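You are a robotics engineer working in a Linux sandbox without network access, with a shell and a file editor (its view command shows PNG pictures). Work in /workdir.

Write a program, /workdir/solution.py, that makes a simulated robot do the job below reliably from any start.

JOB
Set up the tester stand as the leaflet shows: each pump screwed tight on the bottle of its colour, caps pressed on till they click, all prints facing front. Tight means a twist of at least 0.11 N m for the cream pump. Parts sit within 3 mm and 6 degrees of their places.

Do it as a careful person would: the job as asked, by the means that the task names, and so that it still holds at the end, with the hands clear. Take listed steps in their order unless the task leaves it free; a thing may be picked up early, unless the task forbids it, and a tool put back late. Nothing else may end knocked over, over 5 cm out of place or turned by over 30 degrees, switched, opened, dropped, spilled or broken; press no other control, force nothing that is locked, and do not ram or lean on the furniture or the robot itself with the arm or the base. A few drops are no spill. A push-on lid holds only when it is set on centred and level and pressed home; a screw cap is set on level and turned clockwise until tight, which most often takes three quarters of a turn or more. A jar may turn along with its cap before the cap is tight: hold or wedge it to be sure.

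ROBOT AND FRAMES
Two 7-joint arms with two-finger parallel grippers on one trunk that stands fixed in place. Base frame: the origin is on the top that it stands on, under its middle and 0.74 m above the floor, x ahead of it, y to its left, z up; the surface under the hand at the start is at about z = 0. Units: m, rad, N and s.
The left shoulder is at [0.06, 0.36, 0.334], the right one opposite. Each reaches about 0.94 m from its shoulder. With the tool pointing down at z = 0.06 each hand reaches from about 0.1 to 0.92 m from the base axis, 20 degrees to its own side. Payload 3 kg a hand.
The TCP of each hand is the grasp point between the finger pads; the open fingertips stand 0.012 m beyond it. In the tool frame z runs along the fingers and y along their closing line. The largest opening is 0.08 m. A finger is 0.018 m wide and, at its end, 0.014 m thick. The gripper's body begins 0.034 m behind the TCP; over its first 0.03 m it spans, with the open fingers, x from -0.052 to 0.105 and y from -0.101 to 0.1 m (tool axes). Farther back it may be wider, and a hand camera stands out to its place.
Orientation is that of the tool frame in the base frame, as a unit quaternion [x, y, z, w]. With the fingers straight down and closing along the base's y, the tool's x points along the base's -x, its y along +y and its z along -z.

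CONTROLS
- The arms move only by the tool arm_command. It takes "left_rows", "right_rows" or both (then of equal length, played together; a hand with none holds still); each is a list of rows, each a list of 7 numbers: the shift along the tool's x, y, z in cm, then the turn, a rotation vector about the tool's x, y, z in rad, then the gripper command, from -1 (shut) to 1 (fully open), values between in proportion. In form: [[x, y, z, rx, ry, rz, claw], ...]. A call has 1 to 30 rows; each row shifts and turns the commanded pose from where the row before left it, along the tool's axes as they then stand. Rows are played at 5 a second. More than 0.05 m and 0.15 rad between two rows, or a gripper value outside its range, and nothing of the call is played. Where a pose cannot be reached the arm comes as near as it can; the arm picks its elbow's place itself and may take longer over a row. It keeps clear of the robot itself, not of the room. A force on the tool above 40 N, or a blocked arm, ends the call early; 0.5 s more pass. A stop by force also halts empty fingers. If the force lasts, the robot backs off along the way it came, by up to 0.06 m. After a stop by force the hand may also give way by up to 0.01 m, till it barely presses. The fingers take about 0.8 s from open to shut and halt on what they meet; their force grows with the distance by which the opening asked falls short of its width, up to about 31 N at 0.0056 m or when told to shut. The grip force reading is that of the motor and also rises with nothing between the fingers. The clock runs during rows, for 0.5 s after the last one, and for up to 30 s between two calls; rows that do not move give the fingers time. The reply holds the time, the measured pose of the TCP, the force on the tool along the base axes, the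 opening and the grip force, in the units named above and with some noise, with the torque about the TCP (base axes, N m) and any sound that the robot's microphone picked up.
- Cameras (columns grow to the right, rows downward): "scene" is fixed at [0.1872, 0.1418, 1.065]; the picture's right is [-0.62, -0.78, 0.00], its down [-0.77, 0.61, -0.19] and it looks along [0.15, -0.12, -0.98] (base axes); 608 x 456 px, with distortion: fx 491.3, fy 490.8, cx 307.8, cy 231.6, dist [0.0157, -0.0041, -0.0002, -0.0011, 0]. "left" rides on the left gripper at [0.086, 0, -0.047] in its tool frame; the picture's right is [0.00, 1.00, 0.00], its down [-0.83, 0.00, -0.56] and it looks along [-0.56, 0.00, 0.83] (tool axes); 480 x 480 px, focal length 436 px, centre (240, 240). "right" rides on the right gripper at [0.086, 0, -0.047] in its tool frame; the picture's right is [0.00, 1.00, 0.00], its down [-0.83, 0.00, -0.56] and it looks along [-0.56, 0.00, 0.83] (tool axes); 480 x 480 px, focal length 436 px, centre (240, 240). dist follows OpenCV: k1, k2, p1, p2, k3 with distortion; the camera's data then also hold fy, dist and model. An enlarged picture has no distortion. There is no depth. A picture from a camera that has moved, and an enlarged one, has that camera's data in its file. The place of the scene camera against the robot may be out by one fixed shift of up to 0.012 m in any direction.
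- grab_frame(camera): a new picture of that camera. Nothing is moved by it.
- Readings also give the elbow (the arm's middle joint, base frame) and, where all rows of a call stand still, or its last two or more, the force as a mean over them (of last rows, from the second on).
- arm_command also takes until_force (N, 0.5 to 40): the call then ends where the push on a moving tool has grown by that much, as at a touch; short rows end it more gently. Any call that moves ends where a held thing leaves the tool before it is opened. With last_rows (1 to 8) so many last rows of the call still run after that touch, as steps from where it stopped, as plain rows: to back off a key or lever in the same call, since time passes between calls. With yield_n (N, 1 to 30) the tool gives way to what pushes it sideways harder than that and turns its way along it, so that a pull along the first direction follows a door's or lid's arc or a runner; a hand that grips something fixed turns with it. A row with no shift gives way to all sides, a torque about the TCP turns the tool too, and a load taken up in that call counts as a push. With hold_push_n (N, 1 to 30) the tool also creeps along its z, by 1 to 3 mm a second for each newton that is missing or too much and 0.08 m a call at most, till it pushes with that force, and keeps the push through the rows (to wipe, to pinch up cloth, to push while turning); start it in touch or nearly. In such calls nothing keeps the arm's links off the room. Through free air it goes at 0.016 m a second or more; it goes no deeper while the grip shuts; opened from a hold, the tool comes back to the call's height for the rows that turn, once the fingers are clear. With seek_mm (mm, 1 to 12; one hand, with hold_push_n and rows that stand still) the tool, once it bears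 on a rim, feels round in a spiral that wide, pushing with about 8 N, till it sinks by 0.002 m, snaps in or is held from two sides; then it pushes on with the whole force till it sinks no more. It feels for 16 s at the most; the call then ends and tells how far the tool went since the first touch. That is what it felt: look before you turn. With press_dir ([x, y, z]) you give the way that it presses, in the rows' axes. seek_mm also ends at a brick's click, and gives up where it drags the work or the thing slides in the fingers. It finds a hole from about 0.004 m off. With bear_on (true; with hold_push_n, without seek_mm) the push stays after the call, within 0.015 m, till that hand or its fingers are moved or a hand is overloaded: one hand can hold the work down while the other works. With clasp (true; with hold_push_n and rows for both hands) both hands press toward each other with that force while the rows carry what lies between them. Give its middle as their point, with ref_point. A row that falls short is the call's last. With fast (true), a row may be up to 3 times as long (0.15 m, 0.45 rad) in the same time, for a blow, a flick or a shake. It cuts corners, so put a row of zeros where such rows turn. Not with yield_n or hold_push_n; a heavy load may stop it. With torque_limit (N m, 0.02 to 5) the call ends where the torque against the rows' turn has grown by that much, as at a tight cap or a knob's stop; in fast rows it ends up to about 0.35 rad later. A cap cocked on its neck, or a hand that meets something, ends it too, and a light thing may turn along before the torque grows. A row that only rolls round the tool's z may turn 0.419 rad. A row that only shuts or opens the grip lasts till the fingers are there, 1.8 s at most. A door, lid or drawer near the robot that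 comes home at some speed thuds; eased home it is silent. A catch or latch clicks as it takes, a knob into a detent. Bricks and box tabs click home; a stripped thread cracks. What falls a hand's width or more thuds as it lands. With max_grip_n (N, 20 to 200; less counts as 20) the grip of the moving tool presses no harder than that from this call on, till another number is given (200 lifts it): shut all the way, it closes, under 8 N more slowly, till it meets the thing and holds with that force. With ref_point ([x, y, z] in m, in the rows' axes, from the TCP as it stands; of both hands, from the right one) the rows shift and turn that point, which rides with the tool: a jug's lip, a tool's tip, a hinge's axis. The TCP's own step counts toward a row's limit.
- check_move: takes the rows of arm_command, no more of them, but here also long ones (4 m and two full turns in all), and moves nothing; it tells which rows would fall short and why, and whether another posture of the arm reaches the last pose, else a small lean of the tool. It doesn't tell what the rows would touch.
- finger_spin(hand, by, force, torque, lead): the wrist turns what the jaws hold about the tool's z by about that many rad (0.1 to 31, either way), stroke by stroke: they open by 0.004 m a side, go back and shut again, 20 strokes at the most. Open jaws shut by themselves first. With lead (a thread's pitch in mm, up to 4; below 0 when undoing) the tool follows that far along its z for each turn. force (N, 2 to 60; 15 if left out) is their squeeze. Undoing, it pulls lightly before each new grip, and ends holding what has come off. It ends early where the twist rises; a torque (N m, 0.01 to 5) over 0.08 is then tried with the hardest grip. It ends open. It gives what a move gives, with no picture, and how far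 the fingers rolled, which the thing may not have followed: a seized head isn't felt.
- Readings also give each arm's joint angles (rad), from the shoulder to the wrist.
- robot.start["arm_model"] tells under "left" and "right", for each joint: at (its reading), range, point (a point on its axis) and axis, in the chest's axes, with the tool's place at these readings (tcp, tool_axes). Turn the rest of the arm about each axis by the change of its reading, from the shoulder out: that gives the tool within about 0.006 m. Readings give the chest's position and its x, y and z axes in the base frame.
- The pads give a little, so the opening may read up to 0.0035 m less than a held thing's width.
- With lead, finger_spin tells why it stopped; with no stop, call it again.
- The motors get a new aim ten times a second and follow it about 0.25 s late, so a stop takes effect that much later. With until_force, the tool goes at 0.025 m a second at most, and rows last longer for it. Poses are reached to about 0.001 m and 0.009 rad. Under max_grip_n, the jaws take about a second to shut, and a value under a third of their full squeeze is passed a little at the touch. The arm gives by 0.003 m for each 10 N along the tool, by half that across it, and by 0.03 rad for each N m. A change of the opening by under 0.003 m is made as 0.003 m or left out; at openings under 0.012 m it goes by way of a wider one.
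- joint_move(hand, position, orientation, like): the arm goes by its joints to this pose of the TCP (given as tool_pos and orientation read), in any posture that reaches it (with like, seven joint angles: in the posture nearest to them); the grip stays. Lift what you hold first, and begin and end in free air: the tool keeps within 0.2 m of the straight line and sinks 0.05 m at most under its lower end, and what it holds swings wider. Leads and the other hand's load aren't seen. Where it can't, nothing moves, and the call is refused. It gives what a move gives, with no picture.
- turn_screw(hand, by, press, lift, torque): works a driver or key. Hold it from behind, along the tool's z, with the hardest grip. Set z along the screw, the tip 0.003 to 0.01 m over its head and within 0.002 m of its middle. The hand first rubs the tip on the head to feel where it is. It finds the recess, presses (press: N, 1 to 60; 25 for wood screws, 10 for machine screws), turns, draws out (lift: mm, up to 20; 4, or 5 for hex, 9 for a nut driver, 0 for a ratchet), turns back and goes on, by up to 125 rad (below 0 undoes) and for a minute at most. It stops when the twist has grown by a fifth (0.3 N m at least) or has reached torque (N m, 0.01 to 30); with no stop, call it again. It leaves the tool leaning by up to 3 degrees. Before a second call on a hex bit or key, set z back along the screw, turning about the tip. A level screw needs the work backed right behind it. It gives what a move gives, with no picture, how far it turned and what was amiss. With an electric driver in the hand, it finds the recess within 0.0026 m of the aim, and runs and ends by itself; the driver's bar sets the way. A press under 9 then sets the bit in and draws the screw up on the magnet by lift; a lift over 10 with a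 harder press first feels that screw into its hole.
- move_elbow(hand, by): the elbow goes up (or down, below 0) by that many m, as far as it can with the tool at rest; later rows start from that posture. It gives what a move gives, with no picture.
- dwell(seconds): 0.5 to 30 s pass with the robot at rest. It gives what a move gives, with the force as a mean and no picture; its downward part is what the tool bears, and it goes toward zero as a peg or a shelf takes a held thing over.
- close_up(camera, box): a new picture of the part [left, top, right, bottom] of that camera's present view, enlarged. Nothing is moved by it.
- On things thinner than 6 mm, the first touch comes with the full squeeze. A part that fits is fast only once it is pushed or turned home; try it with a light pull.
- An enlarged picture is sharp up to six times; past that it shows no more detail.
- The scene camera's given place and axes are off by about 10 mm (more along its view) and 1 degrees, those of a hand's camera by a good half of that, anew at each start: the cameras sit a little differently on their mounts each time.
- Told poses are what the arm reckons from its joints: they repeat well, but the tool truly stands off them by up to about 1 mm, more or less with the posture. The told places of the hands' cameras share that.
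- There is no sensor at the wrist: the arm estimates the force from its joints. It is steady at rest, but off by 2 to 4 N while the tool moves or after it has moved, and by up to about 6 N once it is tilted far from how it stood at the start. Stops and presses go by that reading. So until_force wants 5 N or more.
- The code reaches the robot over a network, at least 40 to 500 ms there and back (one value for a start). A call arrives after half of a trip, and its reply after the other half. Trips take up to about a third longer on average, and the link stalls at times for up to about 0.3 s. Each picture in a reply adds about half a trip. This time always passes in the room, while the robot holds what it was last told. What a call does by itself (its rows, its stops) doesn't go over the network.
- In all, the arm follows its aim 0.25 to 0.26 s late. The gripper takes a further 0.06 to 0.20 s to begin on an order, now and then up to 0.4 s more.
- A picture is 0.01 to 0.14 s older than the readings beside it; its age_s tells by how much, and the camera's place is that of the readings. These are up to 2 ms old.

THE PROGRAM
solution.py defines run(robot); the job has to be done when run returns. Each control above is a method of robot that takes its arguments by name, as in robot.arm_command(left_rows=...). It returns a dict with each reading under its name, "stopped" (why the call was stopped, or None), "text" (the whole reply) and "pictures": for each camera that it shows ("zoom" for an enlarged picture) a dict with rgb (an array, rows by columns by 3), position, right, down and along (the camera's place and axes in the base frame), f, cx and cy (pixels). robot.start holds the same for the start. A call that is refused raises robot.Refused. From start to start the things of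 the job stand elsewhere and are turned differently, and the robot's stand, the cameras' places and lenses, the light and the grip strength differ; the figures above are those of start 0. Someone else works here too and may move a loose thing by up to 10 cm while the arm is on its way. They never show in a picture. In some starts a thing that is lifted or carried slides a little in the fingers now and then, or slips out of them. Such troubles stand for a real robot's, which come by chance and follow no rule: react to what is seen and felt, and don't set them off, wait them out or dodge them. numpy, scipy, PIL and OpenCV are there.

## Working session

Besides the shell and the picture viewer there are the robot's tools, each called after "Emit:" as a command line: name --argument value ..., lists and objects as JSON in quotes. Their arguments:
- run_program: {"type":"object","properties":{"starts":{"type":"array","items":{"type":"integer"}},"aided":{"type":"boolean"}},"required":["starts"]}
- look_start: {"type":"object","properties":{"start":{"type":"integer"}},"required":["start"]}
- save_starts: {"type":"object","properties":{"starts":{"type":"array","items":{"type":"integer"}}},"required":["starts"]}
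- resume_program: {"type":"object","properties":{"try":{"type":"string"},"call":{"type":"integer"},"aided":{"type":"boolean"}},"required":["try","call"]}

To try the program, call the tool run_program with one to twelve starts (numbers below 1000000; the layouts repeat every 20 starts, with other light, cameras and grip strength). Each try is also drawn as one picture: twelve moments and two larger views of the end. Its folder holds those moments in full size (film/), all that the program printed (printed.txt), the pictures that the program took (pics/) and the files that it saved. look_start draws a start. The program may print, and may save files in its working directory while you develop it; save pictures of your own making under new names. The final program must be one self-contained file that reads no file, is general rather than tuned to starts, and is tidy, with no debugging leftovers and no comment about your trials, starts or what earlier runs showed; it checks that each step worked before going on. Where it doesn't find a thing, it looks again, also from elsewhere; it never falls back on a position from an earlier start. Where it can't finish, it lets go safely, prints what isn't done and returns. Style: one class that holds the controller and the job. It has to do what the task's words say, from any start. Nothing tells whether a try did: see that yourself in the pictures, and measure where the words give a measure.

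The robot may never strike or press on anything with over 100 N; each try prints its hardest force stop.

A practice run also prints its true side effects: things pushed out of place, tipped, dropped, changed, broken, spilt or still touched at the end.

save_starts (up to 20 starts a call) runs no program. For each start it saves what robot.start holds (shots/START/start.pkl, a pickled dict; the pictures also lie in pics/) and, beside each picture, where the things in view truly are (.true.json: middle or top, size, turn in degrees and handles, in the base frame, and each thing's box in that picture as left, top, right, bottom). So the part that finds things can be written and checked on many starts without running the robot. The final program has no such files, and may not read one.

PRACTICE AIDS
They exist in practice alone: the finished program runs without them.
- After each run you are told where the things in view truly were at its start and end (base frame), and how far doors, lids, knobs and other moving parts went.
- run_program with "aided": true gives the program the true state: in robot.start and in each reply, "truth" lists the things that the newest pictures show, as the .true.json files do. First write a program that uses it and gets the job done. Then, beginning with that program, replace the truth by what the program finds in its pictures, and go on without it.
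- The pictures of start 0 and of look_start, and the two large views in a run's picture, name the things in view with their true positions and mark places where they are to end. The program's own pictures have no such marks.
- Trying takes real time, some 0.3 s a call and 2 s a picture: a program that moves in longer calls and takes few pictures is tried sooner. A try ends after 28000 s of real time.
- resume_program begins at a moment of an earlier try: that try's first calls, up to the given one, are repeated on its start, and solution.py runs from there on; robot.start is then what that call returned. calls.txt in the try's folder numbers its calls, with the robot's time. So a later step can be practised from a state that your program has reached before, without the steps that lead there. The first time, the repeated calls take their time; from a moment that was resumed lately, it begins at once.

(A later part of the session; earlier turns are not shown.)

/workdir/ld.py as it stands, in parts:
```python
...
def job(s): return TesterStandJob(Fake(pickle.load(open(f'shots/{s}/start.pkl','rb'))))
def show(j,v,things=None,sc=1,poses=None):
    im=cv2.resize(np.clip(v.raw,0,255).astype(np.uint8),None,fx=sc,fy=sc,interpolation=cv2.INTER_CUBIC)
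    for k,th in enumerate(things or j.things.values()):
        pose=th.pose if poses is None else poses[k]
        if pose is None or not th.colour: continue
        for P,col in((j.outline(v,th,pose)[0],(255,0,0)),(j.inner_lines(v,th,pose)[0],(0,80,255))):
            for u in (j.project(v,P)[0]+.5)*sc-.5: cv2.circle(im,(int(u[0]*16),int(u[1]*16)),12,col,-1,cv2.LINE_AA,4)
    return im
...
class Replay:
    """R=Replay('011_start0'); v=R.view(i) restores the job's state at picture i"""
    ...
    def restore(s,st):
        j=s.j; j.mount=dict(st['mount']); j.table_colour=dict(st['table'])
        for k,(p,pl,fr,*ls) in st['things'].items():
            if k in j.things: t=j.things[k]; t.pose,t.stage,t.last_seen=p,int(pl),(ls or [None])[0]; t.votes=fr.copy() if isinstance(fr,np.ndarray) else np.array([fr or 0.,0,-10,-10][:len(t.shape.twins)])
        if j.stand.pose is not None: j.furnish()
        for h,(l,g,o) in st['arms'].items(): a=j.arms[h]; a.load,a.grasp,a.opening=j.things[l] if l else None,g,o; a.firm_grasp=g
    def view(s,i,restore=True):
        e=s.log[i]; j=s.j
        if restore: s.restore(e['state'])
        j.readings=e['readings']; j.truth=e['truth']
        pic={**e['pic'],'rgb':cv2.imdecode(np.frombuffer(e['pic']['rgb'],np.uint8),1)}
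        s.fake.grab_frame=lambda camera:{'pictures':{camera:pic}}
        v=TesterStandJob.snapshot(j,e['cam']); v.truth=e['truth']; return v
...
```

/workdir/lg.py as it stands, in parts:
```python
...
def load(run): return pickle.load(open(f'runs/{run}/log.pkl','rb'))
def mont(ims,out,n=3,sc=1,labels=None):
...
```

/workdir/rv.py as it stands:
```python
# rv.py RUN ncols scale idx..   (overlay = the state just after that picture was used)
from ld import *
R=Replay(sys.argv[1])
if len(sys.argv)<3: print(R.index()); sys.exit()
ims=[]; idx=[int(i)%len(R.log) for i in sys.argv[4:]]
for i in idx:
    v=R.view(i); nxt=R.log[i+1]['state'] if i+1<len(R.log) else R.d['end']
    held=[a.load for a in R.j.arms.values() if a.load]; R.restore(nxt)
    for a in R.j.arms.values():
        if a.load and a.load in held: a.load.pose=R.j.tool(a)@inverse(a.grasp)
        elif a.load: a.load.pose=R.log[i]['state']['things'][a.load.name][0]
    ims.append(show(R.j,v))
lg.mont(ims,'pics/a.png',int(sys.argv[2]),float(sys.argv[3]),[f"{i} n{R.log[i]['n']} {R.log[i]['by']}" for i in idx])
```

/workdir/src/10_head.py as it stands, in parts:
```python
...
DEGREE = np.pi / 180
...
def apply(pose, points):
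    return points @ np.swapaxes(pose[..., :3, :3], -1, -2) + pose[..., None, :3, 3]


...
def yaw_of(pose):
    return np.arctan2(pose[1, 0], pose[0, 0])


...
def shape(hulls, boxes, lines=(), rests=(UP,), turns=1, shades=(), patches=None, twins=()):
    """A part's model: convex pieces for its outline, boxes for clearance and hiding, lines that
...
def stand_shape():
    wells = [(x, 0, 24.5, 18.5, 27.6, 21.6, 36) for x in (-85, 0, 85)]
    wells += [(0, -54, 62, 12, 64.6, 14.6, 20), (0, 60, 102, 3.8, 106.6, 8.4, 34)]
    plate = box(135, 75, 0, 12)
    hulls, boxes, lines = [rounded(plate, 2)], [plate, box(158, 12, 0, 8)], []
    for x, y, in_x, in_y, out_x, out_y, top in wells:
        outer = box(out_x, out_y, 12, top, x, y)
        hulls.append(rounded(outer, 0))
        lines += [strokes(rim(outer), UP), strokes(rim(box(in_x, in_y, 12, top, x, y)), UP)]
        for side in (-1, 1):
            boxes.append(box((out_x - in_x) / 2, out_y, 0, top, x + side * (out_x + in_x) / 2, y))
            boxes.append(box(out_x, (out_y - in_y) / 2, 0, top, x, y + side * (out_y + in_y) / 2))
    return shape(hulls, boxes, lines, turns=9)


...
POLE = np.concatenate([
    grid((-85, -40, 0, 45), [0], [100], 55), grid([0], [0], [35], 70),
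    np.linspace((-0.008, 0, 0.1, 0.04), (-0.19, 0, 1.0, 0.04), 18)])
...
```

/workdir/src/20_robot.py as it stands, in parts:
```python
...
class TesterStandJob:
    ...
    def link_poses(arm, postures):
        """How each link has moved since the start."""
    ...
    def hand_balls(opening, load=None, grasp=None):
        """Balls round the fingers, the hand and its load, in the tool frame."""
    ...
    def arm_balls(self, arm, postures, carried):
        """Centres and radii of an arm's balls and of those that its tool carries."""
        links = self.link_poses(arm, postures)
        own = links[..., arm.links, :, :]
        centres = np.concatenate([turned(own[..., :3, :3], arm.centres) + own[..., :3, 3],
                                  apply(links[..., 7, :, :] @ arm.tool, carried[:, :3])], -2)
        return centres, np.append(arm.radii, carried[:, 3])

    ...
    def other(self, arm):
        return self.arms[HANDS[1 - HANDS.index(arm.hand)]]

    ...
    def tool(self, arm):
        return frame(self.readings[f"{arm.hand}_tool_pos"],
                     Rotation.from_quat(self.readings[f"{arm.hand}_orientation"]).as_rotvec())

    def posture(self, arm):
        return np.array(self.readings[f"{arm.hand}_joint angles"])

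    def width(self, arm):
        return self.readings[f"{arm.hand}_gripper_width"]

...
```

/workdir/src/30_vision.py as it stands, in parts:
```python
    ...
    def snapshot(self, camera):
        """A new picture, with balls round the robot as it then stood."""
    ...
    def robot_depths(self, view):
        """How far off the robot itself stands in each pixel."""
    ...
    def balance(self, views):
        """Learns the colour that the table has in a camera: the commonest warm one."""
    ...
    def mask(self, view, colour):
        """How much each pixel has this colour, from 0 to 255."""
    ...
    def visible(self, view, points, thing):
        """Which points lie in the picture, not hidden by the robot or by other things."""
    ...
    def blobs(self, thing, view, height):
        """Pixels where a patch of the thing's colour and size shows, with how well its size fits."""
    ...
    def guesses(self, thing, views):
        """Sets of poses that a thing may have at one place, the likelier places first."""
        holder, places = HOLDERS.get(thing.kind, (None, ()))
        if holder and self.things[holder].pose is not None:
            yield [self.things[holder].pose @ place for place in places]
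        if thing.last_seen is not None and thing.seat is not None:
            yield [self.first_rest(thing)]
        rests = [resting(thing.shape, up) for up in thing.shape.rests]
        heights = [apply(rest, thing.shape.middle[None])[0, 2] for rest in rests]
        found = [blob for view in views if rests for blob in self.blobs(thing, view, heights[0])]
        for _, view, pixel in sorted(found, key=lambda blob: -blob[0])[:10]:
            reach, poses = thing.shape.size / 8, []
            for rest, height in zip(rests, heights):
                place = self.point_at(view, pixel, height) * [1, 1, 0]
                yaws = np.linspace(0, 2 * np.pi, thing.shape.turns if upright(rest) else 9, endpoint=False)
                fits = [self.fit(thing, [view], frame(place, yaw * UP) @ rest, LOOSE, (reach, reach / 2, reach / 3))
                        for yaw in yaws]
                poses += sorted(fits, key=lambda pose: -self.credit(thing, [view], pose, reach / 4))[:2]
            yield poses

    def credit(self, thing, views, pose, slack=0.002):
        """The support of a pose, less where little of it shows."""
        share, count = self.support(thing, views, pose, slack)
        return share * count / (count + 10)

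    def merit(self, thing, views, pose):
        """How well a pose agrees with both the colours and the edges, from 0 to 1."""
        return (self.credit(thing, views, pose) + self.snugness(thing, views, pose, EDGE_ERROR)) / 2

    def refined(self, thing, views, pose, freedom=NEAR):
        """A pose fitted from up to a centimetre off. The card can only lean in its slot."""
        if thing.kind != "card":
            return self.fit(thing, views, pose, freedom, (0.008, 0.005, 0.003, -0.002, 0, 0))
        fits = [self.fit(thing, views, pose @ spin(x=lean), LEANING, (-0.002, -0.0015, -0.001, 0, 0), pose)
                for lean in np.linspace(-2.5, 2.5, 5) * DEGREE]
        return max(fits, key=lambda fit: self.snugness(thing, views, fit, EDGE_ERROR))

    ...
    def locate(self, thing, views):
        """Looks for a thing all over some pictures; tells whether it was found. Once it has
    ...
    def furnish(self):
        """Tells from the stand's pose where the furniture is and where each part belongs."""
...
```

```bash
cd /workdir && cat > t30.py <<'EOF'
from ld import *
rows=pickle.load(open('jm.pkl','rb')); R=Replay('019_start29'); j=R.j
out=[]
for r in rows:
    if r[11] and r[1]!=147: continue
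    arm=j.arms[r[2]]; L=j.link_poses(arm,r[7]); w=apply(L[4],arm.points[4][None])[0]-arm.points[0]
    e=apply(L[3],arm.points[3][None])[0]-arm.points[0]
    out.append((np.hypot(*w[:2]),np.degrees(np.arctan2(np.hypot(*w[:2]),w[2])),r[3],r[7][1],e[2],r[0],r[1],w[2]))
for lo,hi in ((0,10),(10,15),(15,20),(20,25),(25,30),(30,35),(35,40),(40,50),(50,180)):
    d=np.array([o[2] for o in out if lo<=o[1]<hi]); ok=d[d>=0]
    print(lo,hi,len(d),'refused',(d<0).sum(),'>.015',(ok>.015).sum(),'>.03',(ok>.03).sum(),'>.06',(ok>.06).sum(), 'max',ok.max().round(3) if len(ok) else '')
for o in out:
    if o[2]>0.05: print(np.round(o[:5],2),o[5:])
EOF
OMP_NUM_THREADS=1 timeout 500 python t30.py
```

```text
0 10 65 refused 8 >.015 25 >.03 2 >.06 1 max 0.136
10 15 9 refused 2 >.015 0 >.03 0 >.06 0 max 0.007
15 20 4 refused 0 >.015 1 >.03 0 >.06 0 max 0.02
20 25 16 refused 1 >.015 3 >.03 2 >.06 2 max 0.189
25 30 11 refused 0 >.015 4 >.03 3 >.06 3 max 0.337
30 35 27 refused 0 >.015 1 >.03 1 >.06 1 max 0.084
35 40 87 refused 0 >.015 1 >.03 1 >.06 1 max 0.105
40 50 482 refused 1 >.015 1 >.03 1 >.06 1 max 0.082
50 180 3409 refused 55 >.015 43 >.03 6 >.06 0 max 0.047
[ 0.22 33.11  0.08  1.36  0.13] ('017_start4', 74, np.float64(0.34339863134949655))
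[ 0.45 41.28  0.08 -0.97  0.22] ('019_start21', 20, np.float64(0.5070214781104466))
[ 0.11 25.64  0.09 -1.58  0.07] ('019_start29', 130, np.float64(0.22804872857879588))
[ 0.07  9.08  0.14 -1.2   0.19] ('019_start29', 147, np.float64(0.46901651978569536))
[ 0.2  27.13  0.09 -1.3   0.15] ('019_start29', 599, np.float64(0.3839610593799473))
[ 0.19 20.18  0.19 -1.29  0.17] ('019_start29', 646, np.float64(0.5232431502107945))
[ 0.2  24.45  0.1  -1.03  0.23] ('019_start29', 699, np.float64(0.43323041614930213))
[ 0.12 27.27  0.34 -1.61  0.06] ('019_start30', 158, np.float64(0.22372544373473358))
[ 0.39 37.75  0.1  -0.96  0.23] ('019_start33', 232, np.float64(0.503515916469467))
```

```bash
cd /workdir && cut -c1-200 runs/019_start33/notes.txt; sed -n '/^12[5-9] /p;/^1[3-7][0-9] /p' runs/019_start33/moves.txt | cut -c1-170
```

```text
[18 26s p9] SETBACK the left camera does not see the stand where it should
[37 54s p18] SETBACK the left camera does not see the stand where it should
[92 165s p39] done a survey of the table right  
[92 165s p39] done a clear way to the price block right  
[98 198s p40]    take green bottle left up [0. 0. 1.] grasp [ 0.  0. 72.] [-0. -0. -1.] cost 0.6 top 0.135 votes [ 0.6 -1. ]
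[117 228s p43]    load 42 green bottle  [-1.  -0.3 -0. ] [ 0. -0.  0.] err [0.2 0.2 0.1] yaw 0.2 tilt 0.1/0 base [ 0.2 -0.2]
[119 231s p44]    load 43 green bottle  [-0.8 -0.2  0. ] [-0. -0. -0.] err [ 0.4 -0.6 -0.7] yaw 0.0 tilt 0.1/0 base [ 0.2 -0.6]
[128 244s p46] done the green bottle in its socket left err [-0.5  0.5 -0.5] yaw 0.0 tilt 0.0/0 
[132 251s p48]    take pink bottle left up [-0.  0.  1.] grasp [ 0.  0. 74.] [ 0.    0.26 -0.97] cost 5.4 top 0.055 votes [ 0.2 -0.9]
[146 286s p50] SETBACK the left arm falls 30 mm short of its aim
[148 288s p50]    take pink bottle left up [-0.  0.  1.] grasp [ 0.  0. 74.] [ 0.    0.26 -0.97] cost 5.1 top 0.055 votes [ 0.2 -0.9]
[158 315s p52] SETBACK the left arm finds no clear way
[158 315s p52]    set_down pink bottle [ 0.076   0.0632 -0.    ] [-0.  0.  1.]
[173 345s p56]    locate pink bottle ('up [-0.  0.  1.] merit 0.92', 'err [ 0.2  0.4 -0.5] yaw 179.9 tilt 0.0/0')
[179 356s p58]    take pink bottle left up [ 0. -0.  1.] grasp [ 0.  0. 74.] [ 0.    0.26 -0.97] cost 5.7 top 0.055 votes [ 0.  -0.9]
[191 385s p60] SETBACK the left arm falls 31 mm short of its aim
[193 387s p60]    take pink bottle left up [-0.  0.  1.] grasp [ 0.  0. 74.] [ 0.    0.26 -0.97] cost 6.0 top 0.055 votes [ 0.  -0.9]
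[209 419s p62] SETBACK the left arm finds no clear way
[209 419s p62]    set_down pink bottle [ 0.0764  0.064  -0.    ] [-0.  0.  1.]
[224 446s p66]    locate pink bottle ('up [-0.  0.  1.] merit 0.91', 'err [-0.3  0.  -0.5] yaw 179.9 tilt 0.0/0')
[230 455s p68] SETBACK no arm can take the pink bottle to its place
[230 455s p68] SETBACK no arm can take the pink bottle to its place
[230 455s p68] SETBACK no arm can take the pink bottle to its place
[230 455s p68] SETBACK no arm can take the pink bottle to its place
[234 494s p68] LEFT ['the pink bottle in its socket', 'the orange bottle in its socket', 'the green pump on its bottle', 'the green pump screwed tight', 'the pink pump on its bottle', 'the pink pump s
[234 494s p68] real 652s cpu 216s pictures 68
125 242s p44 l arm_c glide<let_go<install<attempt<attempt<work<run [0.3362, -0.11, 0.1245] F [-2.2, 0.0, -0.4] w 0.0543  
127 244s p45 l arm_c glide<let_go<install<attempt<attempt<work<run [0.3356, -0.1103, 0.2074] F [-1.7, 0.9, -0.5] w 0.0543  
129 248s p46 l joint swing<travel<take_turn<look_at<inspect<instal [0.1029, -0.0181, 0.1923] F [-1.0, -1.2, 1.4] w 0.0543  
131 251s p47 l joint swing<travel<take_turn<look_at<inspect<instal [0.1276, -0.0092, 0.1927] F [-0.1, 0.6, 1.4] w 0.0543  
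133 270s p48 l joint swing<travel<take_turn<take<take<fetch<instal [0.2288, 0.3219, 0.4749] F [0.3, -0.1, -0.4] w 0.0543  
134 272s p48 l joint swing<swing<travel<take_turn<take<take<fetch< [0.4087, 0.0897, 0.4354] F [-2.3, 1.9, 1.7] w 0.0543  
135 275s p48 l joint swing<swing<travel<take_turn<take<take<fetch< [0.0807, 0.0771, 0.129] F [1.8, -0.5, 1.2] w 0.0543  
136 276s p48 l arm_c set_fingers<take<take<fetch<install<attempt<a [0.0808, 0.0772, 0.1289] F [1.6, -0.6, 1.4] w 0.0662  
138 277s p49 l arm_c glide<take<take<fetch<install<attempt<attempt [0.08, 0.0758, 0.1198] F [0.1, 0.2, 0.0] w 0.0662  
140 279s p50 l arm_c glide<settle<take<take<fetch<install<attempt< [0.0788, 0.0741, 0.1199] F [-1.6, -1.1, -0.6] w 0.0662  
141 280s p50 l arm_c glide<settle<take<take<fetch<install<attempt< [0.0795, 0.075, 0.1198] F [-0.2, 0.2, -1.7] w 0.0662  
142 282s p50 l arm_c glide<grip<take<take<fetch<install<attempt<at [0.0783, 0.0706, 0.1026] F [-0.8, 0.5, -0.3] w 0.0662  
143 283s p50 l arm_c glide<settle<grip<take<take<fetch<install<att [0.0783, 0.0706, 0.1023] F [-0.9, -0.4, -0.2] w 0.0662  
144 284s p50 l arm_c glide<settle<grip<take<take<fetch<install<att [0.0784, 0.0705, 0.1024] F [-0.8, -0.5, 0.0] w 0.0662  
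145 285s p50 l arm_c glide<settle<grip<take<take<fetch<install<att [0.0784, 0.0705, 0.1024] F [-0.7, -0.6, -0.4] w 0.0662  
146 286s p50 l arm_c glide<settle<grip<take<take<fetch<install<att [0.0784, 0.0705, 0.1024] F [-0.5, -0.5, -0.2] w 0.0662  
147 287s p50 l arm_c set_fingers<back_out<back_out<attempt<attempt [0.0784, 0.0705, 0.1023] F [-0.8, -0.4, -0.4] w 0.0743  
148 288s p50 l arm_c glide<back_out<back_out<attempt<attempt<work< [0.0789, 0.071, 0.1053] F [-1.0, 0.8, 0.9] w 0.0743  
149 302s p50 l joint swing<travel<take_turn<take<take<fetch<instal [0.0802, 0.0776, 0.129] F [-2.1, 0.7, -0.1] w 0.0743  
150 303s p50 l arm_c set_fingers<take<take<fetch<install<attempt<a [0.0802, 0.0777, 0.1288] F [-2.3, 0.9, -0.1] w 0.0662  
152 305s p51 l arm_c glide<take<take<fetch<install<attempt<attempt [0.0797, 0.075, 0.1199] F [-1.1, 0.5, 0.5] w 0.0662  
154 309s p52 l arm_c glide<grip<take<take<fetch<install<attempt<at [0.0761, 0.0625, 0.0739] F [0.3, 0.2, 0.2] w 0.0662  
155 310s p52 l arm_c glide<settle<grip<take<take<fetch<install<att [0.076, 0.0634, 0.0739] F [-1.1, 0.7, -0.2] w 0.0662  
156 312s p52 l arm_c set_fingers<grip<take<take<fetch<install<atte [0.0759, 0.0634, 0.0739] F [-1.6, 0.8, 0.1] w 0.0421  
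157 314s p52 l arm_c glide<lift<take<take<fetch<install<attempt<at [0.078, 0.071, 0.1039] F [-0.8, 1.4, -2.1] w 0.0421  
158 315s p52 l arm_c glide<lift<take<take<fetch<install<attempt<at [0.0805, 0.0779, 0.1292] F [-1.1, -1.6, -0.8] w 0.0421  
159 319s p52 l joint swing<travel<take_turn<set_down<set_down<put_ [0.08, 0.0771, 0.1291] F [-0.1, 0.2, -1.4] w 0.0421  
160 321s p52 l arm_c glide<set_down<set_down<put_back<attempt<atte [0.0775, 0.0681, 0.094] F [-1.7, 0.0, -1.9] w 0.0421  
161 324s p52 l arm_c glide<set_down<set_down<put_back<attempt<atte [0.0762, 0.0639, 0.0736] F [-2.7, -1.1, 1.1] w 0.0421 stopped in row 9 (left hand): the force on the to
162 325s p52 l arm_c set_fingers<let_go<set_down<set_down<put_back [0.0761, 0.0639, 0.0735] F [-3.1, -0.9, 0.3] w 0.0662  
163 326s p52 l arm_c let_go<set_down<set_down<put_back<attempt<att [0.0762, 0.0639, 0.0735] F [-2.7, -1.0, 0.2] w 0.0662  
164 328s p52 l arm_c glide<let_go<set_down<set_down<put_back<attem [0.0788, 0.0744, 0.1136] F [-0.4, -0.2, 1.1] w 0.0662  
166 329s p53 l arm_c glide<let_go<set_down<set_down<put_back<attem [0.0807, 0.0786, 0.1288] F [-1.8, -1.3, -0.3] w 0.0662  
168 334s p54 l joint swing<swing<travel<take_turn<look_at<search<i [0.3829, -0.0886, 0.4118] F [-3.7, 0.9, -0.8] w 0.0662  
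169 336s p54 l joint swing<swing<travel<take_turn<look_at<search<i [0.5429, 0.1277, 0.782] F [-1.5, 1.1, 1.6] w 0.0662  
170 339s p54 l joint swing<travel<take_turn<look_at<search<inspect [0.1147, 0.0412, 0.2932] F [-0.2, -0.3, 1.6] w 0.0662  
172 345s p55 l joint swing<travel<take_turn<look_at<search<inspect [0.2091, -0.0132, 0.2532] F [-1.1, 1.6, 0.7] w 0.0662  
174 349s p56 l joint swing<travel<take_turn<look_at<inspect<instal [0.336, -0.1098, 0.2073] F [-0.4, 1.0, 1.6] w 0.0662  
175 352s p56 l joint swing<swing<travel<take_turn<look_at<inspect< [0.1946, -0.0814, 0.1532] F [-0.6, -0.2, -0.8] w 0.0662  
176 354s p56 l joint swing<swing<travel<take_turn<look_at<inspect< [0.0944, -0.0481, 0.1922] F [-1.7, -0.3, 0.7] w 0.0662  
178 356s p57 l joint swing<travel<take_turn<look_at<inspect<instal [0.1189, -0.0391, 0.1923] F [-0.7, -1.4, 0.1] w 0.0662  
```

```bash
cd /workdir && python rv.py 019_start33 5 0.55 0 1 2 3 4 5 6 7 8 9 10 11 12 13 14 15 16 17 18 19 && python rv.py 019_start33 | cut -c1-1200
```

```text
0:1s:find_stand<prepare 1:4s:find_stand<prepare 2:5l:find_stand<prepare 3:8l:look_at<calibrate 4:10l:look_at<calibrate 5:12l:look_at<calibrate 6:14l:look_at<calibrate 7:16l:look_at<calibrate 8:18l:look_at<calibrate 9:19s:find_stand<prepare 10:22s:find_stand<prepare 11:23l:find_stand<prepare 12:25l:look_at<calibrate 13:27l:look_at<calibrate 14:30l:look_at<calibrate 15:32l:look_at<calibrate 16:35l:look_at<calibrate 17:37l:look_at<calibrate 18:40s:find_stand<prepare 19:43s:find_stand<prepare 20:44l:find_stand<prepare 21:46l:look_at<calibrate 22:48l:look_at<calibrate 23:50l:look_at<calibrate 24:52l:look_at<calibrate 25:54l:look_at<calibrate 26:56l:look_at<calibrate 27:62r:look_at<calibrate 28:64r:look_at<calibrate 29:66r:look_at<calibrate 30:68r:look_at<calibrate 31:70r:look_at<calibrate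 32:72r:look_at<calibrate 33:74r:look_at<survey 34:80l:look_at<survey 35:86r:look_at<survey 36:88r:look_at<survey 37:90r:look_at<survey 38:92r:look_at<survey 39:98l:look_at<inspect 40:102l:take<take 41:104l:take<take 42:117l:measure_load<measure_load 43:119l:measure_load<measure_load 44:126l:let_go<install 45:128l:let_go<install 46:130l:look_at<inspect 47:132l:look_at<inspect 48:137l:take<take 49:139l:t
```

View /workdir/pics/a.png

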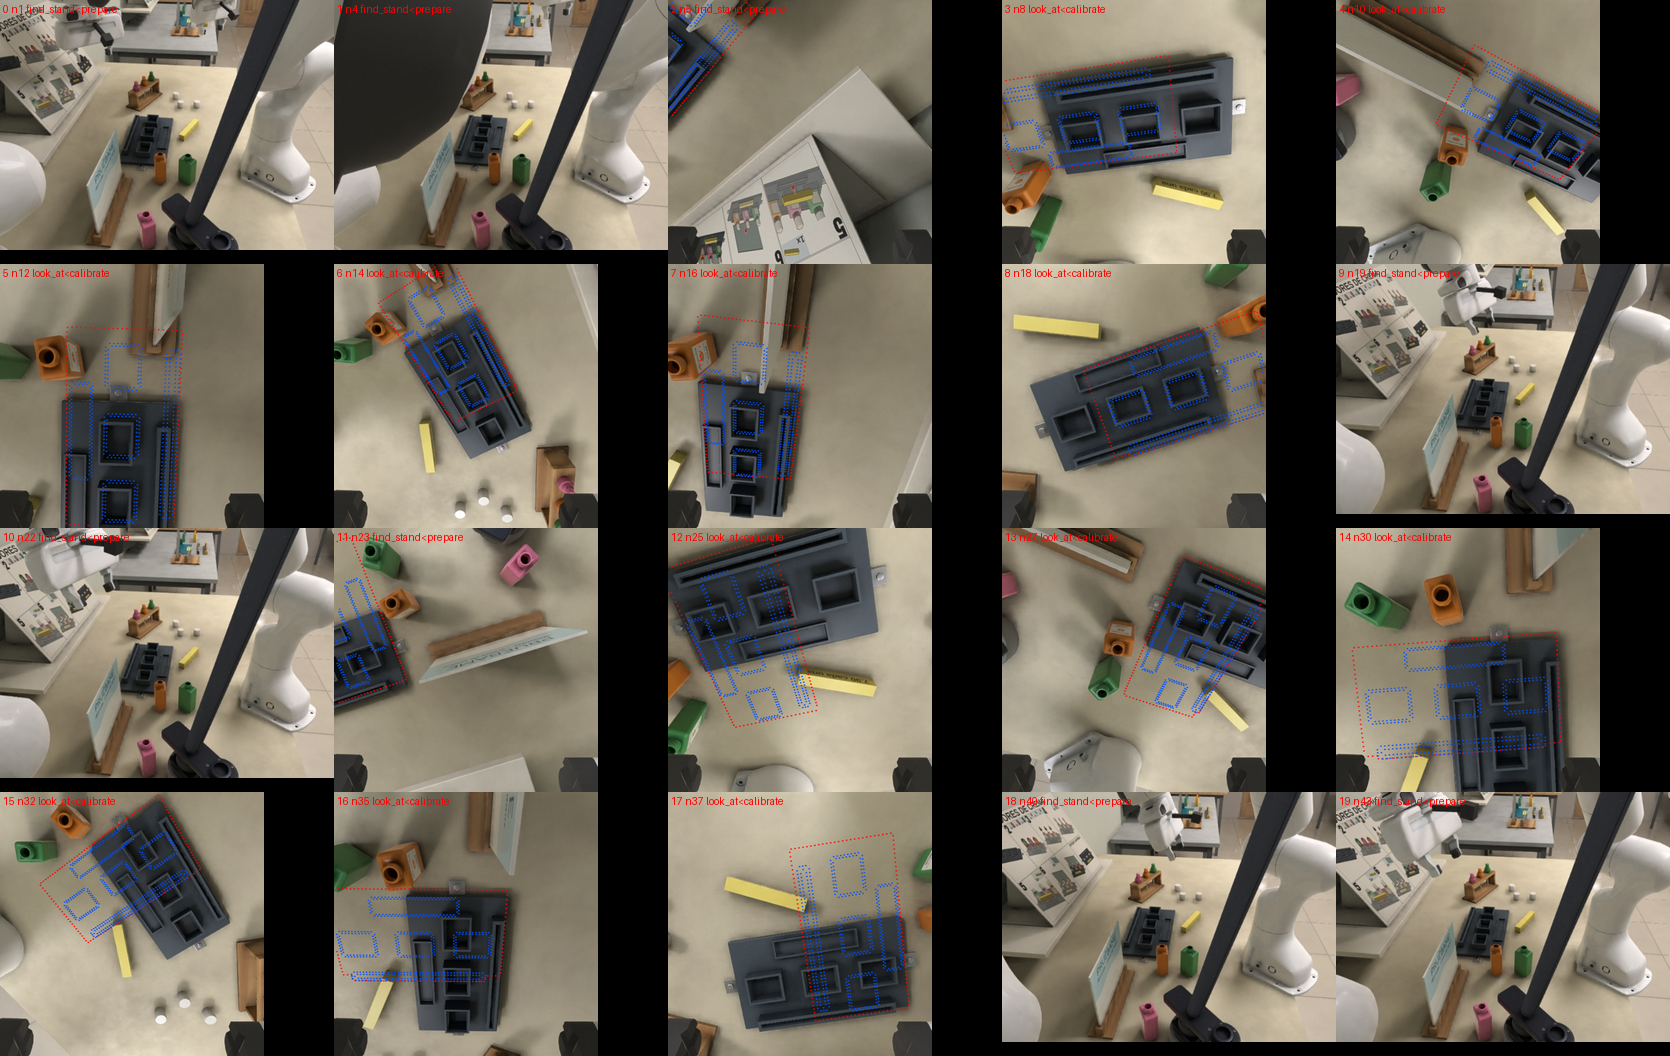

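```bash
cd /workdir && cat > t31.py <<'EOF'
from ld import *
R=Replay('019_start33'); j=R.j; ims=[]
v=R.view(0); j.balance([v]); print(j.table_colour)
st=j.stand
m=j.mask(v,'slate'); ims.append(np.dstack([m]*3)); ims.append(np.dstack([(j.robot_depths(v)>5).astype(np.uint8)*255]*3))
print([(round(a,2),p) for a,_,p in j.blobs(st,v,0.018)])
for poses in j.guesses(st,[v]):
    for p in poses:
        p=j.refined(st,[v],p); print(p[:3,3],yaw_of(p)/DEGREE,j.credit(st,[v],p),j.merit(st,[v],p))
true=R.d['end']['things']['stand'][0]; print(true[:3,3],yaw_of(true)/DEGREE); p=j.refined(st,[v],true); print(p[:3,3],j.credit(st,[v],p),j.merit(st,[v],p))
ims.append(show(j,v,[st],1,[p]))
lg.mont(ims,'pics/a.png',3,0.9,['a','b','c'])
EOF
OMP_NUM_THREADS=1 python t31.py
```

```text
{'scene': array([185.0886, 171.8598, 146.7835], dtype=float32)}
[(np.float64(0.74), array([240.7222, 273.7621]))]
[ 0.4056 -0.1518  0.    ] 120.88316118898982 0.39163830821584833 0.35913372991686027
[ 0.4057 -0.154   0.    ] -61.20714643670267 0.3714882674381228 0.3482306236639447
[ 0.3956 -0.1695 -0.    ] -44.95835841547211
[ 0.3862 -0.1701 -0.    ] 0.7068208479973185 0.6756733374574795
```

View /workdir/pics/a.png

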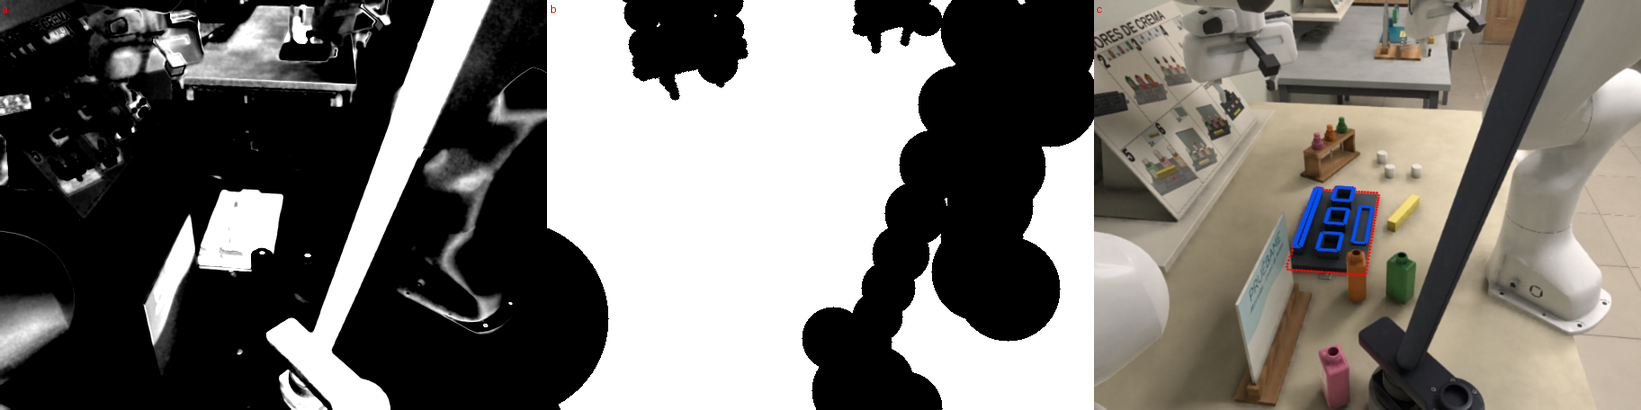

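```bash
cd /workdir && cat > t32.py <<'EOF'
from ld import *
import re
for run in sorted(glob.glob('runs/019_*')):
    L=[l for l in open(run+'/notes.txt') if 'short of its aim' in l]
    if not L: continue
    R=Replay(run[5:]); j=R.j; cs=R.d['calls']
    for l in L:
        n=int(re.match(r'\[(\d+)',l)[1]); c=[c for c in cs if c['n']<=n and c['by']!='REFUSED'][-1]
        R.restore(R.log[c['p']-1]['state']); j.readings=c['reply']; arm=j.arms[c['hand']]; q=j.posture(arm)
        car=j.hand_balls(j.width(arm)); cen,rad=j.arm_balls(arm,q,car); links=np.append(arm.links,np.full(len(car),7))
        gp=(cdist(cen,POLE[:,:3])-POLE[:,3]-rad[:,None]); gp[links<2]=9; k,kk=np.unravel_index(gp.argmin(),gp.shape)
        o=j.other(arm); oc,orad=j.arm_balls(o,j.posture(o),car); go=(cdist(cen,oc)-orad-rad[:,None])[links>=2].min()
        own=(cdist(cen[links>=6],cen[links<=2])-rad[links>=6,None]-rad[links<=2]).min()
        own2=(cdist(cen[links==7],cen[(links==3)|(links==4)])-rad[links==7,None]-rad[(links==3)|(links==4)]).min()
        print(run[9:],n,l.split('SETBACK')[1].strip(),c['by'][:30]); print('   q',q.round(2),'tool',j.tool(arm)[:3,3].round(3),f'pole {gp.min():.3f} link {links[k]} ball {kk} other {go:.3f} own {own:.3f} {own2:.3f} lim',np.minimum(q-arm.limits[:,0],arm.limits[:,1]-q).min().round(3))
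EOF
OMP_NUM_THREADS=1 python t32.py; grep -h SETBACK runs/019_start{21,36,39,30,31,14}/notes.txt | cut -c1-120 | uniq -c -f3 | head -60
```

```text
start33 146 the left arm falls 30 mm short of its aim glide<settle<grip<take<take<fe
   q [ 0.7  -0.03  0.37  3.03 -1.33 -0.2  -2.59] tool [0.078 0.07  0.102] pole 0.002 link 7 ball 3 other 0.244 own 0.034 0.134 lim 0.005
start33 191 the left arm falls 31 mm short of its aim glide<settle<grip<take<take<fe
   q [ 0.63 -0.03  0.44  3.01 -1.44 -0.2  -2.48] tool [0.078 0.072 0.104] pole 0.004 link 7 ball 3 other 0.245 own 0.036 0.134 lim 0.025
start36 441 the right arm falls 30 mm short of its aim glide<settle<grip<take<take<fe
   q [ 0.4   0.31 -0.56  2.89 -2.35 -0.34 -0.51] tool [ 0.198 -0.316  0.052] pole 0.239 link 7 ball 3 other 0.386 own 0.013 0.122 lim 0.148
start39 65 the right arm falls 4 mm short of its aim glide<settle<grip<take<take<fe
   q [ 0.88  0.78  0.48  1.9   0.21  0.15 -1.01] tool [0.209 0.32  0.078] pole 0.131 link 6 ball 3 other 0.021 own 0.324 0.160 lim 0.724
start39 77 the right arm falls 3 mm short of its aim glide<settle<grip<take<take<fe
   q [ 0.48  1.05  0.86  1.82 -0.99  0.31 -0.16] tool [0.209 0.32  0.078] pole 0.113 link 5 ball 3 other 0.021 own 0.325 0.170 lim 0.676
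start39 91 the right arm falls 8 mm short of its aim glide<settle<grip<take<take<fe
   q [ 0.42  1.09  0.92  1.82 -1.09  0.36 -3.24] tool [0.21  0.318 0.082] pole 0.115 link 5 ball 3 other 0.017 own 0.325 0.173 lim 0.407
start39 105 the right arm falls 7 mm short of its aim glide<settle<grip<take<take<fe
   q [1.12 0.71 0.27 1.86 0.7  0.22 1.8 ] tool [0.211 0.319 0.081] pole 0.102 link 3 ball 12 other -0.003 own 0.328 0.164 lim 0.274
start39 120 the right arm falls 4 mm short of its aim glide<settle<grip<take<take<fe
   q [ 0.34  1.23  1.04  1.78 -1.27  0.48 -0.04] tool [0.209 0.32  0.079] pole 0.117 link 5 ball 3 other 0.021 own 0.326 0.179 lim 0.501
      1 [59 126s p22] SETBACK the block slipped out of the fingers
      1 [388 796s p86] SETBACK the orange pump stopped 4 mm short of its seat
      1 [462 971s p95] SETBACK the cap 1 is no longer where it was seen
      1 [598 1175s p117] SETBACK the block slipped out of the fingers
      2 [616 1205s p123] SETBACK the right arm finds no clear way
      1 [757 1470s p169] SETBACK the pink bottle was not found
      6 [874 1712s p218] SETBACK the cap 1 was not found
      1 [441 940s p83] SETBACK the right arm falls 30 mm short of its aim
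      1 [548 1161s p99] SETBACK the card slipped out of the fingers
      7 [651 1360s p135] SETBACK the pink bottle was not found
      1 [65 145s p23] SETBACK the right arm falls 4 mm short of its aim
      1 [77 174s p25] SETBACK the right arm falls 3 mm short of its aim
      1 [91 208s p27] SETBACK the right arm falls 8 mm short of its aim
      1 [105 245s p29] SETBACK the right arm falls 7 mm short of its aim
      1 [107 250s p29] SETBACK the right arm finds no clear way
      1 [120 296s p31] SETBACK the right arm falls 4 mm short of its aim
      1 [472 1125s p88] SETBACK the cap 2 stopped 7 mm short of its seat
      2 [546 1248s p98] SETBACK the left arm's moves are refused
      2 [574 1328s p102] SETBACK the block cannot be set in as it lies in the fingers
      7 [719 1625s p147] SETBACK the cap 1 was not found
      7 [634 1196s p136] SETBACK the green bottle was not found
      1 [354 780s p78] SETBACK the cap 1 is no longer where it was seen
      1 [450 935s p94] SETBACK the fingers met something on their way to the cap 3
      1 [510 1038s p104] SETBACK the left arm finds no clear way
      7 [656 1339s p152] SETBACK the green bottle was not found
      5 [594 1095s p128] SETBACK the cap 1 was not found
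      2 [889 1720s p248] SETBACK no arm can take the cap 1 to its place
```

Emit:
save_starts --starts '[100,101,102,103,104,105,106,107,108,109,110,111,112,113,114,115,116,117,118,119]'

```text
shots/100: start.pkl, pics/000_scene.true.json, pics/000_right.true.json, pics/000_left.true.json
shots/101: start.pkl, pics/000_scene.true.json, pics/000_right.true.json, pics/000_left.true.json
shots/102: start.pkl, pics/000_scene.true.json, pics/000_right.true.json, pics/000_left.true.json
shots/103: start.pkl, pics/000_scene.true.json, pics/000_right.true.json, pics/000_left.true.json
shots/104: start.pkl, pics/000_scene.true.json, pics/000_right.true.json, pics/000_left.true.json
shots/105: start.pkl, pics/000_scene.true.json, pics/000_right.true.json, pics/000_left.true.json
shots/106: start.pkl, pics/000_scene.true.json, pics/000_right.true.json, pics/000_left.true.json
shots/107: start.pkl, pics/000_scene.true.json, pics/000_right.true.json, pics/000_left.true.json
shots/108: start.pkl, pics/000_scene.true.json, pics/000_right.true.json, pics/000_left.true.json
shots/109: start.pkl, pics/000_scene.true.json, pics/000_right.true.json, pics/000_left.true.json
shots/110: start.pkl, pics/000_scene.true.json, pics/000_right.true.json, pics/000_left.true.json
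shots/111: start.pkl, pics/000_scene.true.json, pics/000_right.true.json, pics/000_left.true.json
shots/112: start.pkl, pics/000_scene.true.json, pics/000_right.true.json, pics/000_left.true.json
shots/113: start.pkl, pics/000_scene.true.json, pics/000_right.true.json, pics/000_left.true.json
shots/114: start.pkl, pics/000_scene.true.json, pics/000_right.true.json, pics/000_left.true.json
shots/115: start.pkl, pics/000_scene.true.json, pics/000_right.true.json, pics/000_left.true.json
shots/116: start.pkl, pics/000_scene.true.json, pics/000_right.true.json, pics/000_left.true.json
shots/117: start.pkl, pics/000_scene.true.json, pics/000_right.true.json, pics/000_left.true.json
shots/118: start.pkl, pics/000_scene.true.json, pics/000_right.true.json, pics/000_left.true.json
shots/119: start.pkl, pics/000_scene.true.json, pics/000_right.true.json, pics/000_left.true.json
```

```bash
cd /workdir && cat > t33.py <<'EOF'
from ld import *
import os
S=sorted(int(os.path.basename(d)) for d in glob.glob('shots/*') if os.path.basename(d).isdigit())
known=[(0.36,None,-90),(0.396,-0.169,-45),(0.325,-0.099,-45)]
def one(j,v,tag):
    j.balance([v]); t=time.time(); ok=j.locate(j.stand,[v]); st=j.stand
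    if not ok: print(tag,'NOT FOUND'); return
    j.furnish(); p=st.pose
    print(tag,p[:2,3].round(3),round(yaw_of(p)/DEGREE,1),f'credit {j.credit(st,[v],p):.2f} merit {j.merit(st,[v],p):.2f} vis {j.visible(v,apply(p,st.shape.corners),st).mean():.2f} {time.time()-t:.1f}s')
for s in S:
    j=job(s); one(j,j.snapshot('scene'),s)
for run in sorted(glob.glob('runs/01[89]_*')):
    R=Replay(run[5:]); v=R.view(0); one(R.j,v,run[5:])
EOF
python - <<'EOF'
import re
p='/workdir/src/30_vision.py'; s=open(p).read()
s=s.replace("reach, poses = thing.shape.size / 8, []","reach, poses = min(thing.shape.size / 8, 0.02), []")
s=s.replace("LOOSE, (reach, reach / 2, reach / 3))\n                        for yaw in yaws]","LOOSE,\n                                 (reach, reach, reach / 2, reach / 3)) for yaw in yaws]")
open(p,'w').write(s)
p='/workdir/src/10_head.py'; s=open(p).read()
s=s.replace("return shape(hulls, boxes, lines, turns=9)","return shape(hulls, boxes, lines, turns=17)")
open(p,'w').write(s)
EOF
OMP_NUM_THREADS=1 timeout 560 python t33.py
```

```text
0 [0.364 0.092] -89.5 credit 0.89 merit 0.82 vis 1.00 0.2s
1 NOT FOUND
2 NOT FOUND
3 [0.378 0.22 ] -91.0 credit 0.89 merit 0.78 vis 1.00 0.2s
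4 [ 0.404 -0.174] -44.8 credit 0.87 merit 0.76 vis 1.00 0.4s
5 [ 0.363 -0.113] -91.0 credit 0.89 merit 0.81 vis 1.00 0.2s
6 [0.371 0.042] -90.2 credit 0.88 merit 0.81 vis 1.00 0.2s
7 [ 0.373 -0.152] -43.5 credit 0.86 merit 0.73 vis 0.91 0.4s
8 [ 0.415 -0.179] -44.3 credit 0.89 merit 0.80 vis 1.00 0.4s
9 [ 0.331 -0.088] -45.2 credit 0.83 merit 0.77 vis 0.99 0.2s
10 [0.363 0.06 ] -89.8 credit 0.74 merit 0.63 vis 1.00 0.5s
11 [0.395 0.174] -89.4 credit 0.86 merit 0.73 vis 0.99 0.4s
12 [ 0.372 -0.093] -90.3 credit 0.89 merit 0.80 vis 1.00 0.2s
13 NOT FOUND
14 [0.356 0.02 ] -90.6 credit 0.88 merit 0.77 vis 0.97 0.2s
15 [ 0.375 -0.21 ] -89.7 credit 0.90 merit 0.80 vis 1.00 0.2s
16 [ 0.354 -0.112] -89.8 credit 0.89 merit 0.83 vis 1.00 0.2s
17 [ 0.355 -0.091] -90.0 credit 0.89 merit 0.83 vis 1.00 0.2s
18 [ 0.354 -0.197] -90.3 credit 0.90 merit 0.74 vis 1.00 0.2s
19 [0.354 0.001] -90.5 credit 0.86 merit 0.76 vis 1.00 0.4s
100 [0.373 0.107] -90.2 credit 0.87 merit 0.77 vis 1.00 0.2s
101 [ 0.335 -0.201] -90.8 credit 0.90 merit 0.82 vis 1.00 0.2s
102 [0.352 0.202] -90.3 credit 0.90 merit 0.81 vis 1.00 0.2s
103 [0.387 0.194] -90.4 credit 0.87 merit 0.69 vis 1.00 0.4s
104 [ 0.393 -0.186] -44.9 credit 0.89 merit 0.83 vis 1.00 0.2s
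105 [ 0.373 -0.109] -89.9 credit 0.87 merit 0.83 vis 1.00 0.2s
106 [0.376 0.074] -89.6 credit 0.87 merit 0.79 vis 1.00 0.4s
107 [ 0.394 -0.173] -44.8 credit 0.90 merit 0.82 vis 1.00 0.2s
108 [ 0.393 -0.172] -45.3 credit 0.88 merit 0.80 vis 1.00 0.2s
109 [ 0.327 -0.111] -44.8 credit 0.56 merit 0.53 vis 1.00 0.4s
110 [0.347 0.12 ] -90.1 credit 0.74 merit 0.67 vis 1.00 0.4s
111 NOT FOUND
112 [ 0.358 -0.103] -91.1 credit 0.85 merit 0.78 vis 0.94 0.2s
113 [ 0.385 -0.194] -44.1 credit 0.81 merit 0.67 vis 1.00 0.2s
114 [ 0.354 -0.009] -90.1 credit 0.88 merit 0.81 vis 1.00 0.2s
115 [ 0.381 -0.187] -90.6 credit 0.88 merit 0.74 vis 1.00 0.4s
116 [ 0.374 -0.092] -88.9 credit 0.85 merit 0.69 vis 1.00 0.7s
117 [ 0.338 -0.094] -90.3 credit 0.87 merit 0.77 vis 1.00 0.2s
118 [ 0.352 -0.215] -89.6 credit 0.87 merit 0.77 vis 1.00 0.2s
119 [ 0.357 -0.014] -90.9 credit 0.89 merit 0.81 vis 1.00 0.2s
018_start20 [0.357 0.113] -90.1 credit 0.88 merit 0.78 vis 1.00 0.5s
018_start22 [0.346 0.201] -90.3 credit 0.87 merit 0.78 vis 1.00 0.2s
018_start23 [0.371 0.182] -89.4 credit 0.80 merit 0.71 vis 0.77 0.2s
018_start25 [ 0.334 -0.14 ] -90.4 credit 0.74 merit 0.63 vis 1.00 0.4s
018_start27 [ 0.389 -0.187] -45.3 credit 0.89 merit 0.70 vis 1.00 0.2s
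018_start32 [ 0.367 -0.104] -90.5 credit 0.90 merit 0.84 vis 1.00 0.2s
018_start34 [ 0.397 -0.017] -89.5 credit 0.77 merit 0.65 vis 1.00 0.2s
018_start37 [ 0.369 -0.071] -88.5 credit 0.89 merit 0.82 vis 1.00 0.2s
019_start14 [0.356 0.02 ] -90.6 credit 0.88 merit 0.76 vis 0.97 0.2s
019_start21 [ 0.36  -0.172] -89.9 credit 0.86 merit 0.72 vis 1.00 0.4s
019_start29 [ 0.335 -0.125] -45.0 credit 0.84 merit 0.75 vis 1.00 0.2s
019_start30 [0.366 0.121] -89.6 credit 0.87 merit 0.77 vis 1.00 0.2s
019_start31 [0.348 0.163] -89.7 credit 0.52 merit 0.51 vis 0.87 0.2s
019_start33 NOT FOUND
019_start36 [ 0.387 -0.081] -90.3 credit 0.62 merit 0.60 vis 0.89 0.3s
019_start39 [ 0.355 -0.004] -90.7 credit 0.84 merit 0.66 vis 1.00 0.6s
```

```bash
cd /workdir && cat > t31.py <<'EOF'
from ld import *
ims=[]
for s in (1,2,13,111,'019_start33'):
    if isinstance(s,int): j=job(s); v=j.snapshot('scene')
    else: R=Replay(s); j=R.j; v=R.view(0)
    j.balance([v]); st=j.stand
    m=j.mask(v,'slate').copy(); m[j.robot_depths(v)<5]//=3
    print(s,[(round(a,2),p.round()) for a,_,p in j.blobs(st,v,0.018)]); P=[]
    for poses in j.guesses(st,[v]):
        for p in poses:
            p=j.refined(st,[v],p); print('  ',p[:3,3],round(yaw_of(p)/DEGREE),round(j.credit(st,[v],p),2),round(j.merit(st,[v],p),2)); P.append(p)
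    ims+= [show(j,v,[st]*len(P[:1]),1,P[:1]) if P else v.raw.astype(np.uint8),np.dstack([m]*3)]
lg.mont(ims,'pics/a.png',4,0.65,['']*len(ims))
EOF
OMP_NUM_THREADS=1 python t31.py
```

```text
1 []
2 [(np.float64(0.47), array([277., 185.]))]
   [0.3745 0.1333 0.    ] 90 0.4 0.37
   [0.3745 0.1333 0.    ] 90 0.4 0.37
13 [(np.float64(0.2), array([435., 117.])), (np.float64(0.29), array([197., 165.]))]
   [0.1675 0.3136 0.    ] -49 0.38 0.4
   [0.1688 0.3125 0.    ] -49 0.38 0.4
   [0.8913 0.5154 0.    ] 133 0.31 0.35
   [ 0.8851  0.505  -0.    ] -42 0.22 0.32
111 [(np.float64(0.21), array([457.,  24.]))]
   [ 0.2178 -0.6368 -0.    ] 90 0.23 0.27
   [ 0.217  -0.6367  0.    ] -88 0.27 0.29
019_start33 [(np.float64(0.74), array([241., 274.]))]
   [ 0.3414 -0.0582  0.    ] -47 0.24 0.29
   [ 0.3392 -0.1355  0.    ] 44 0.26 0.28
```

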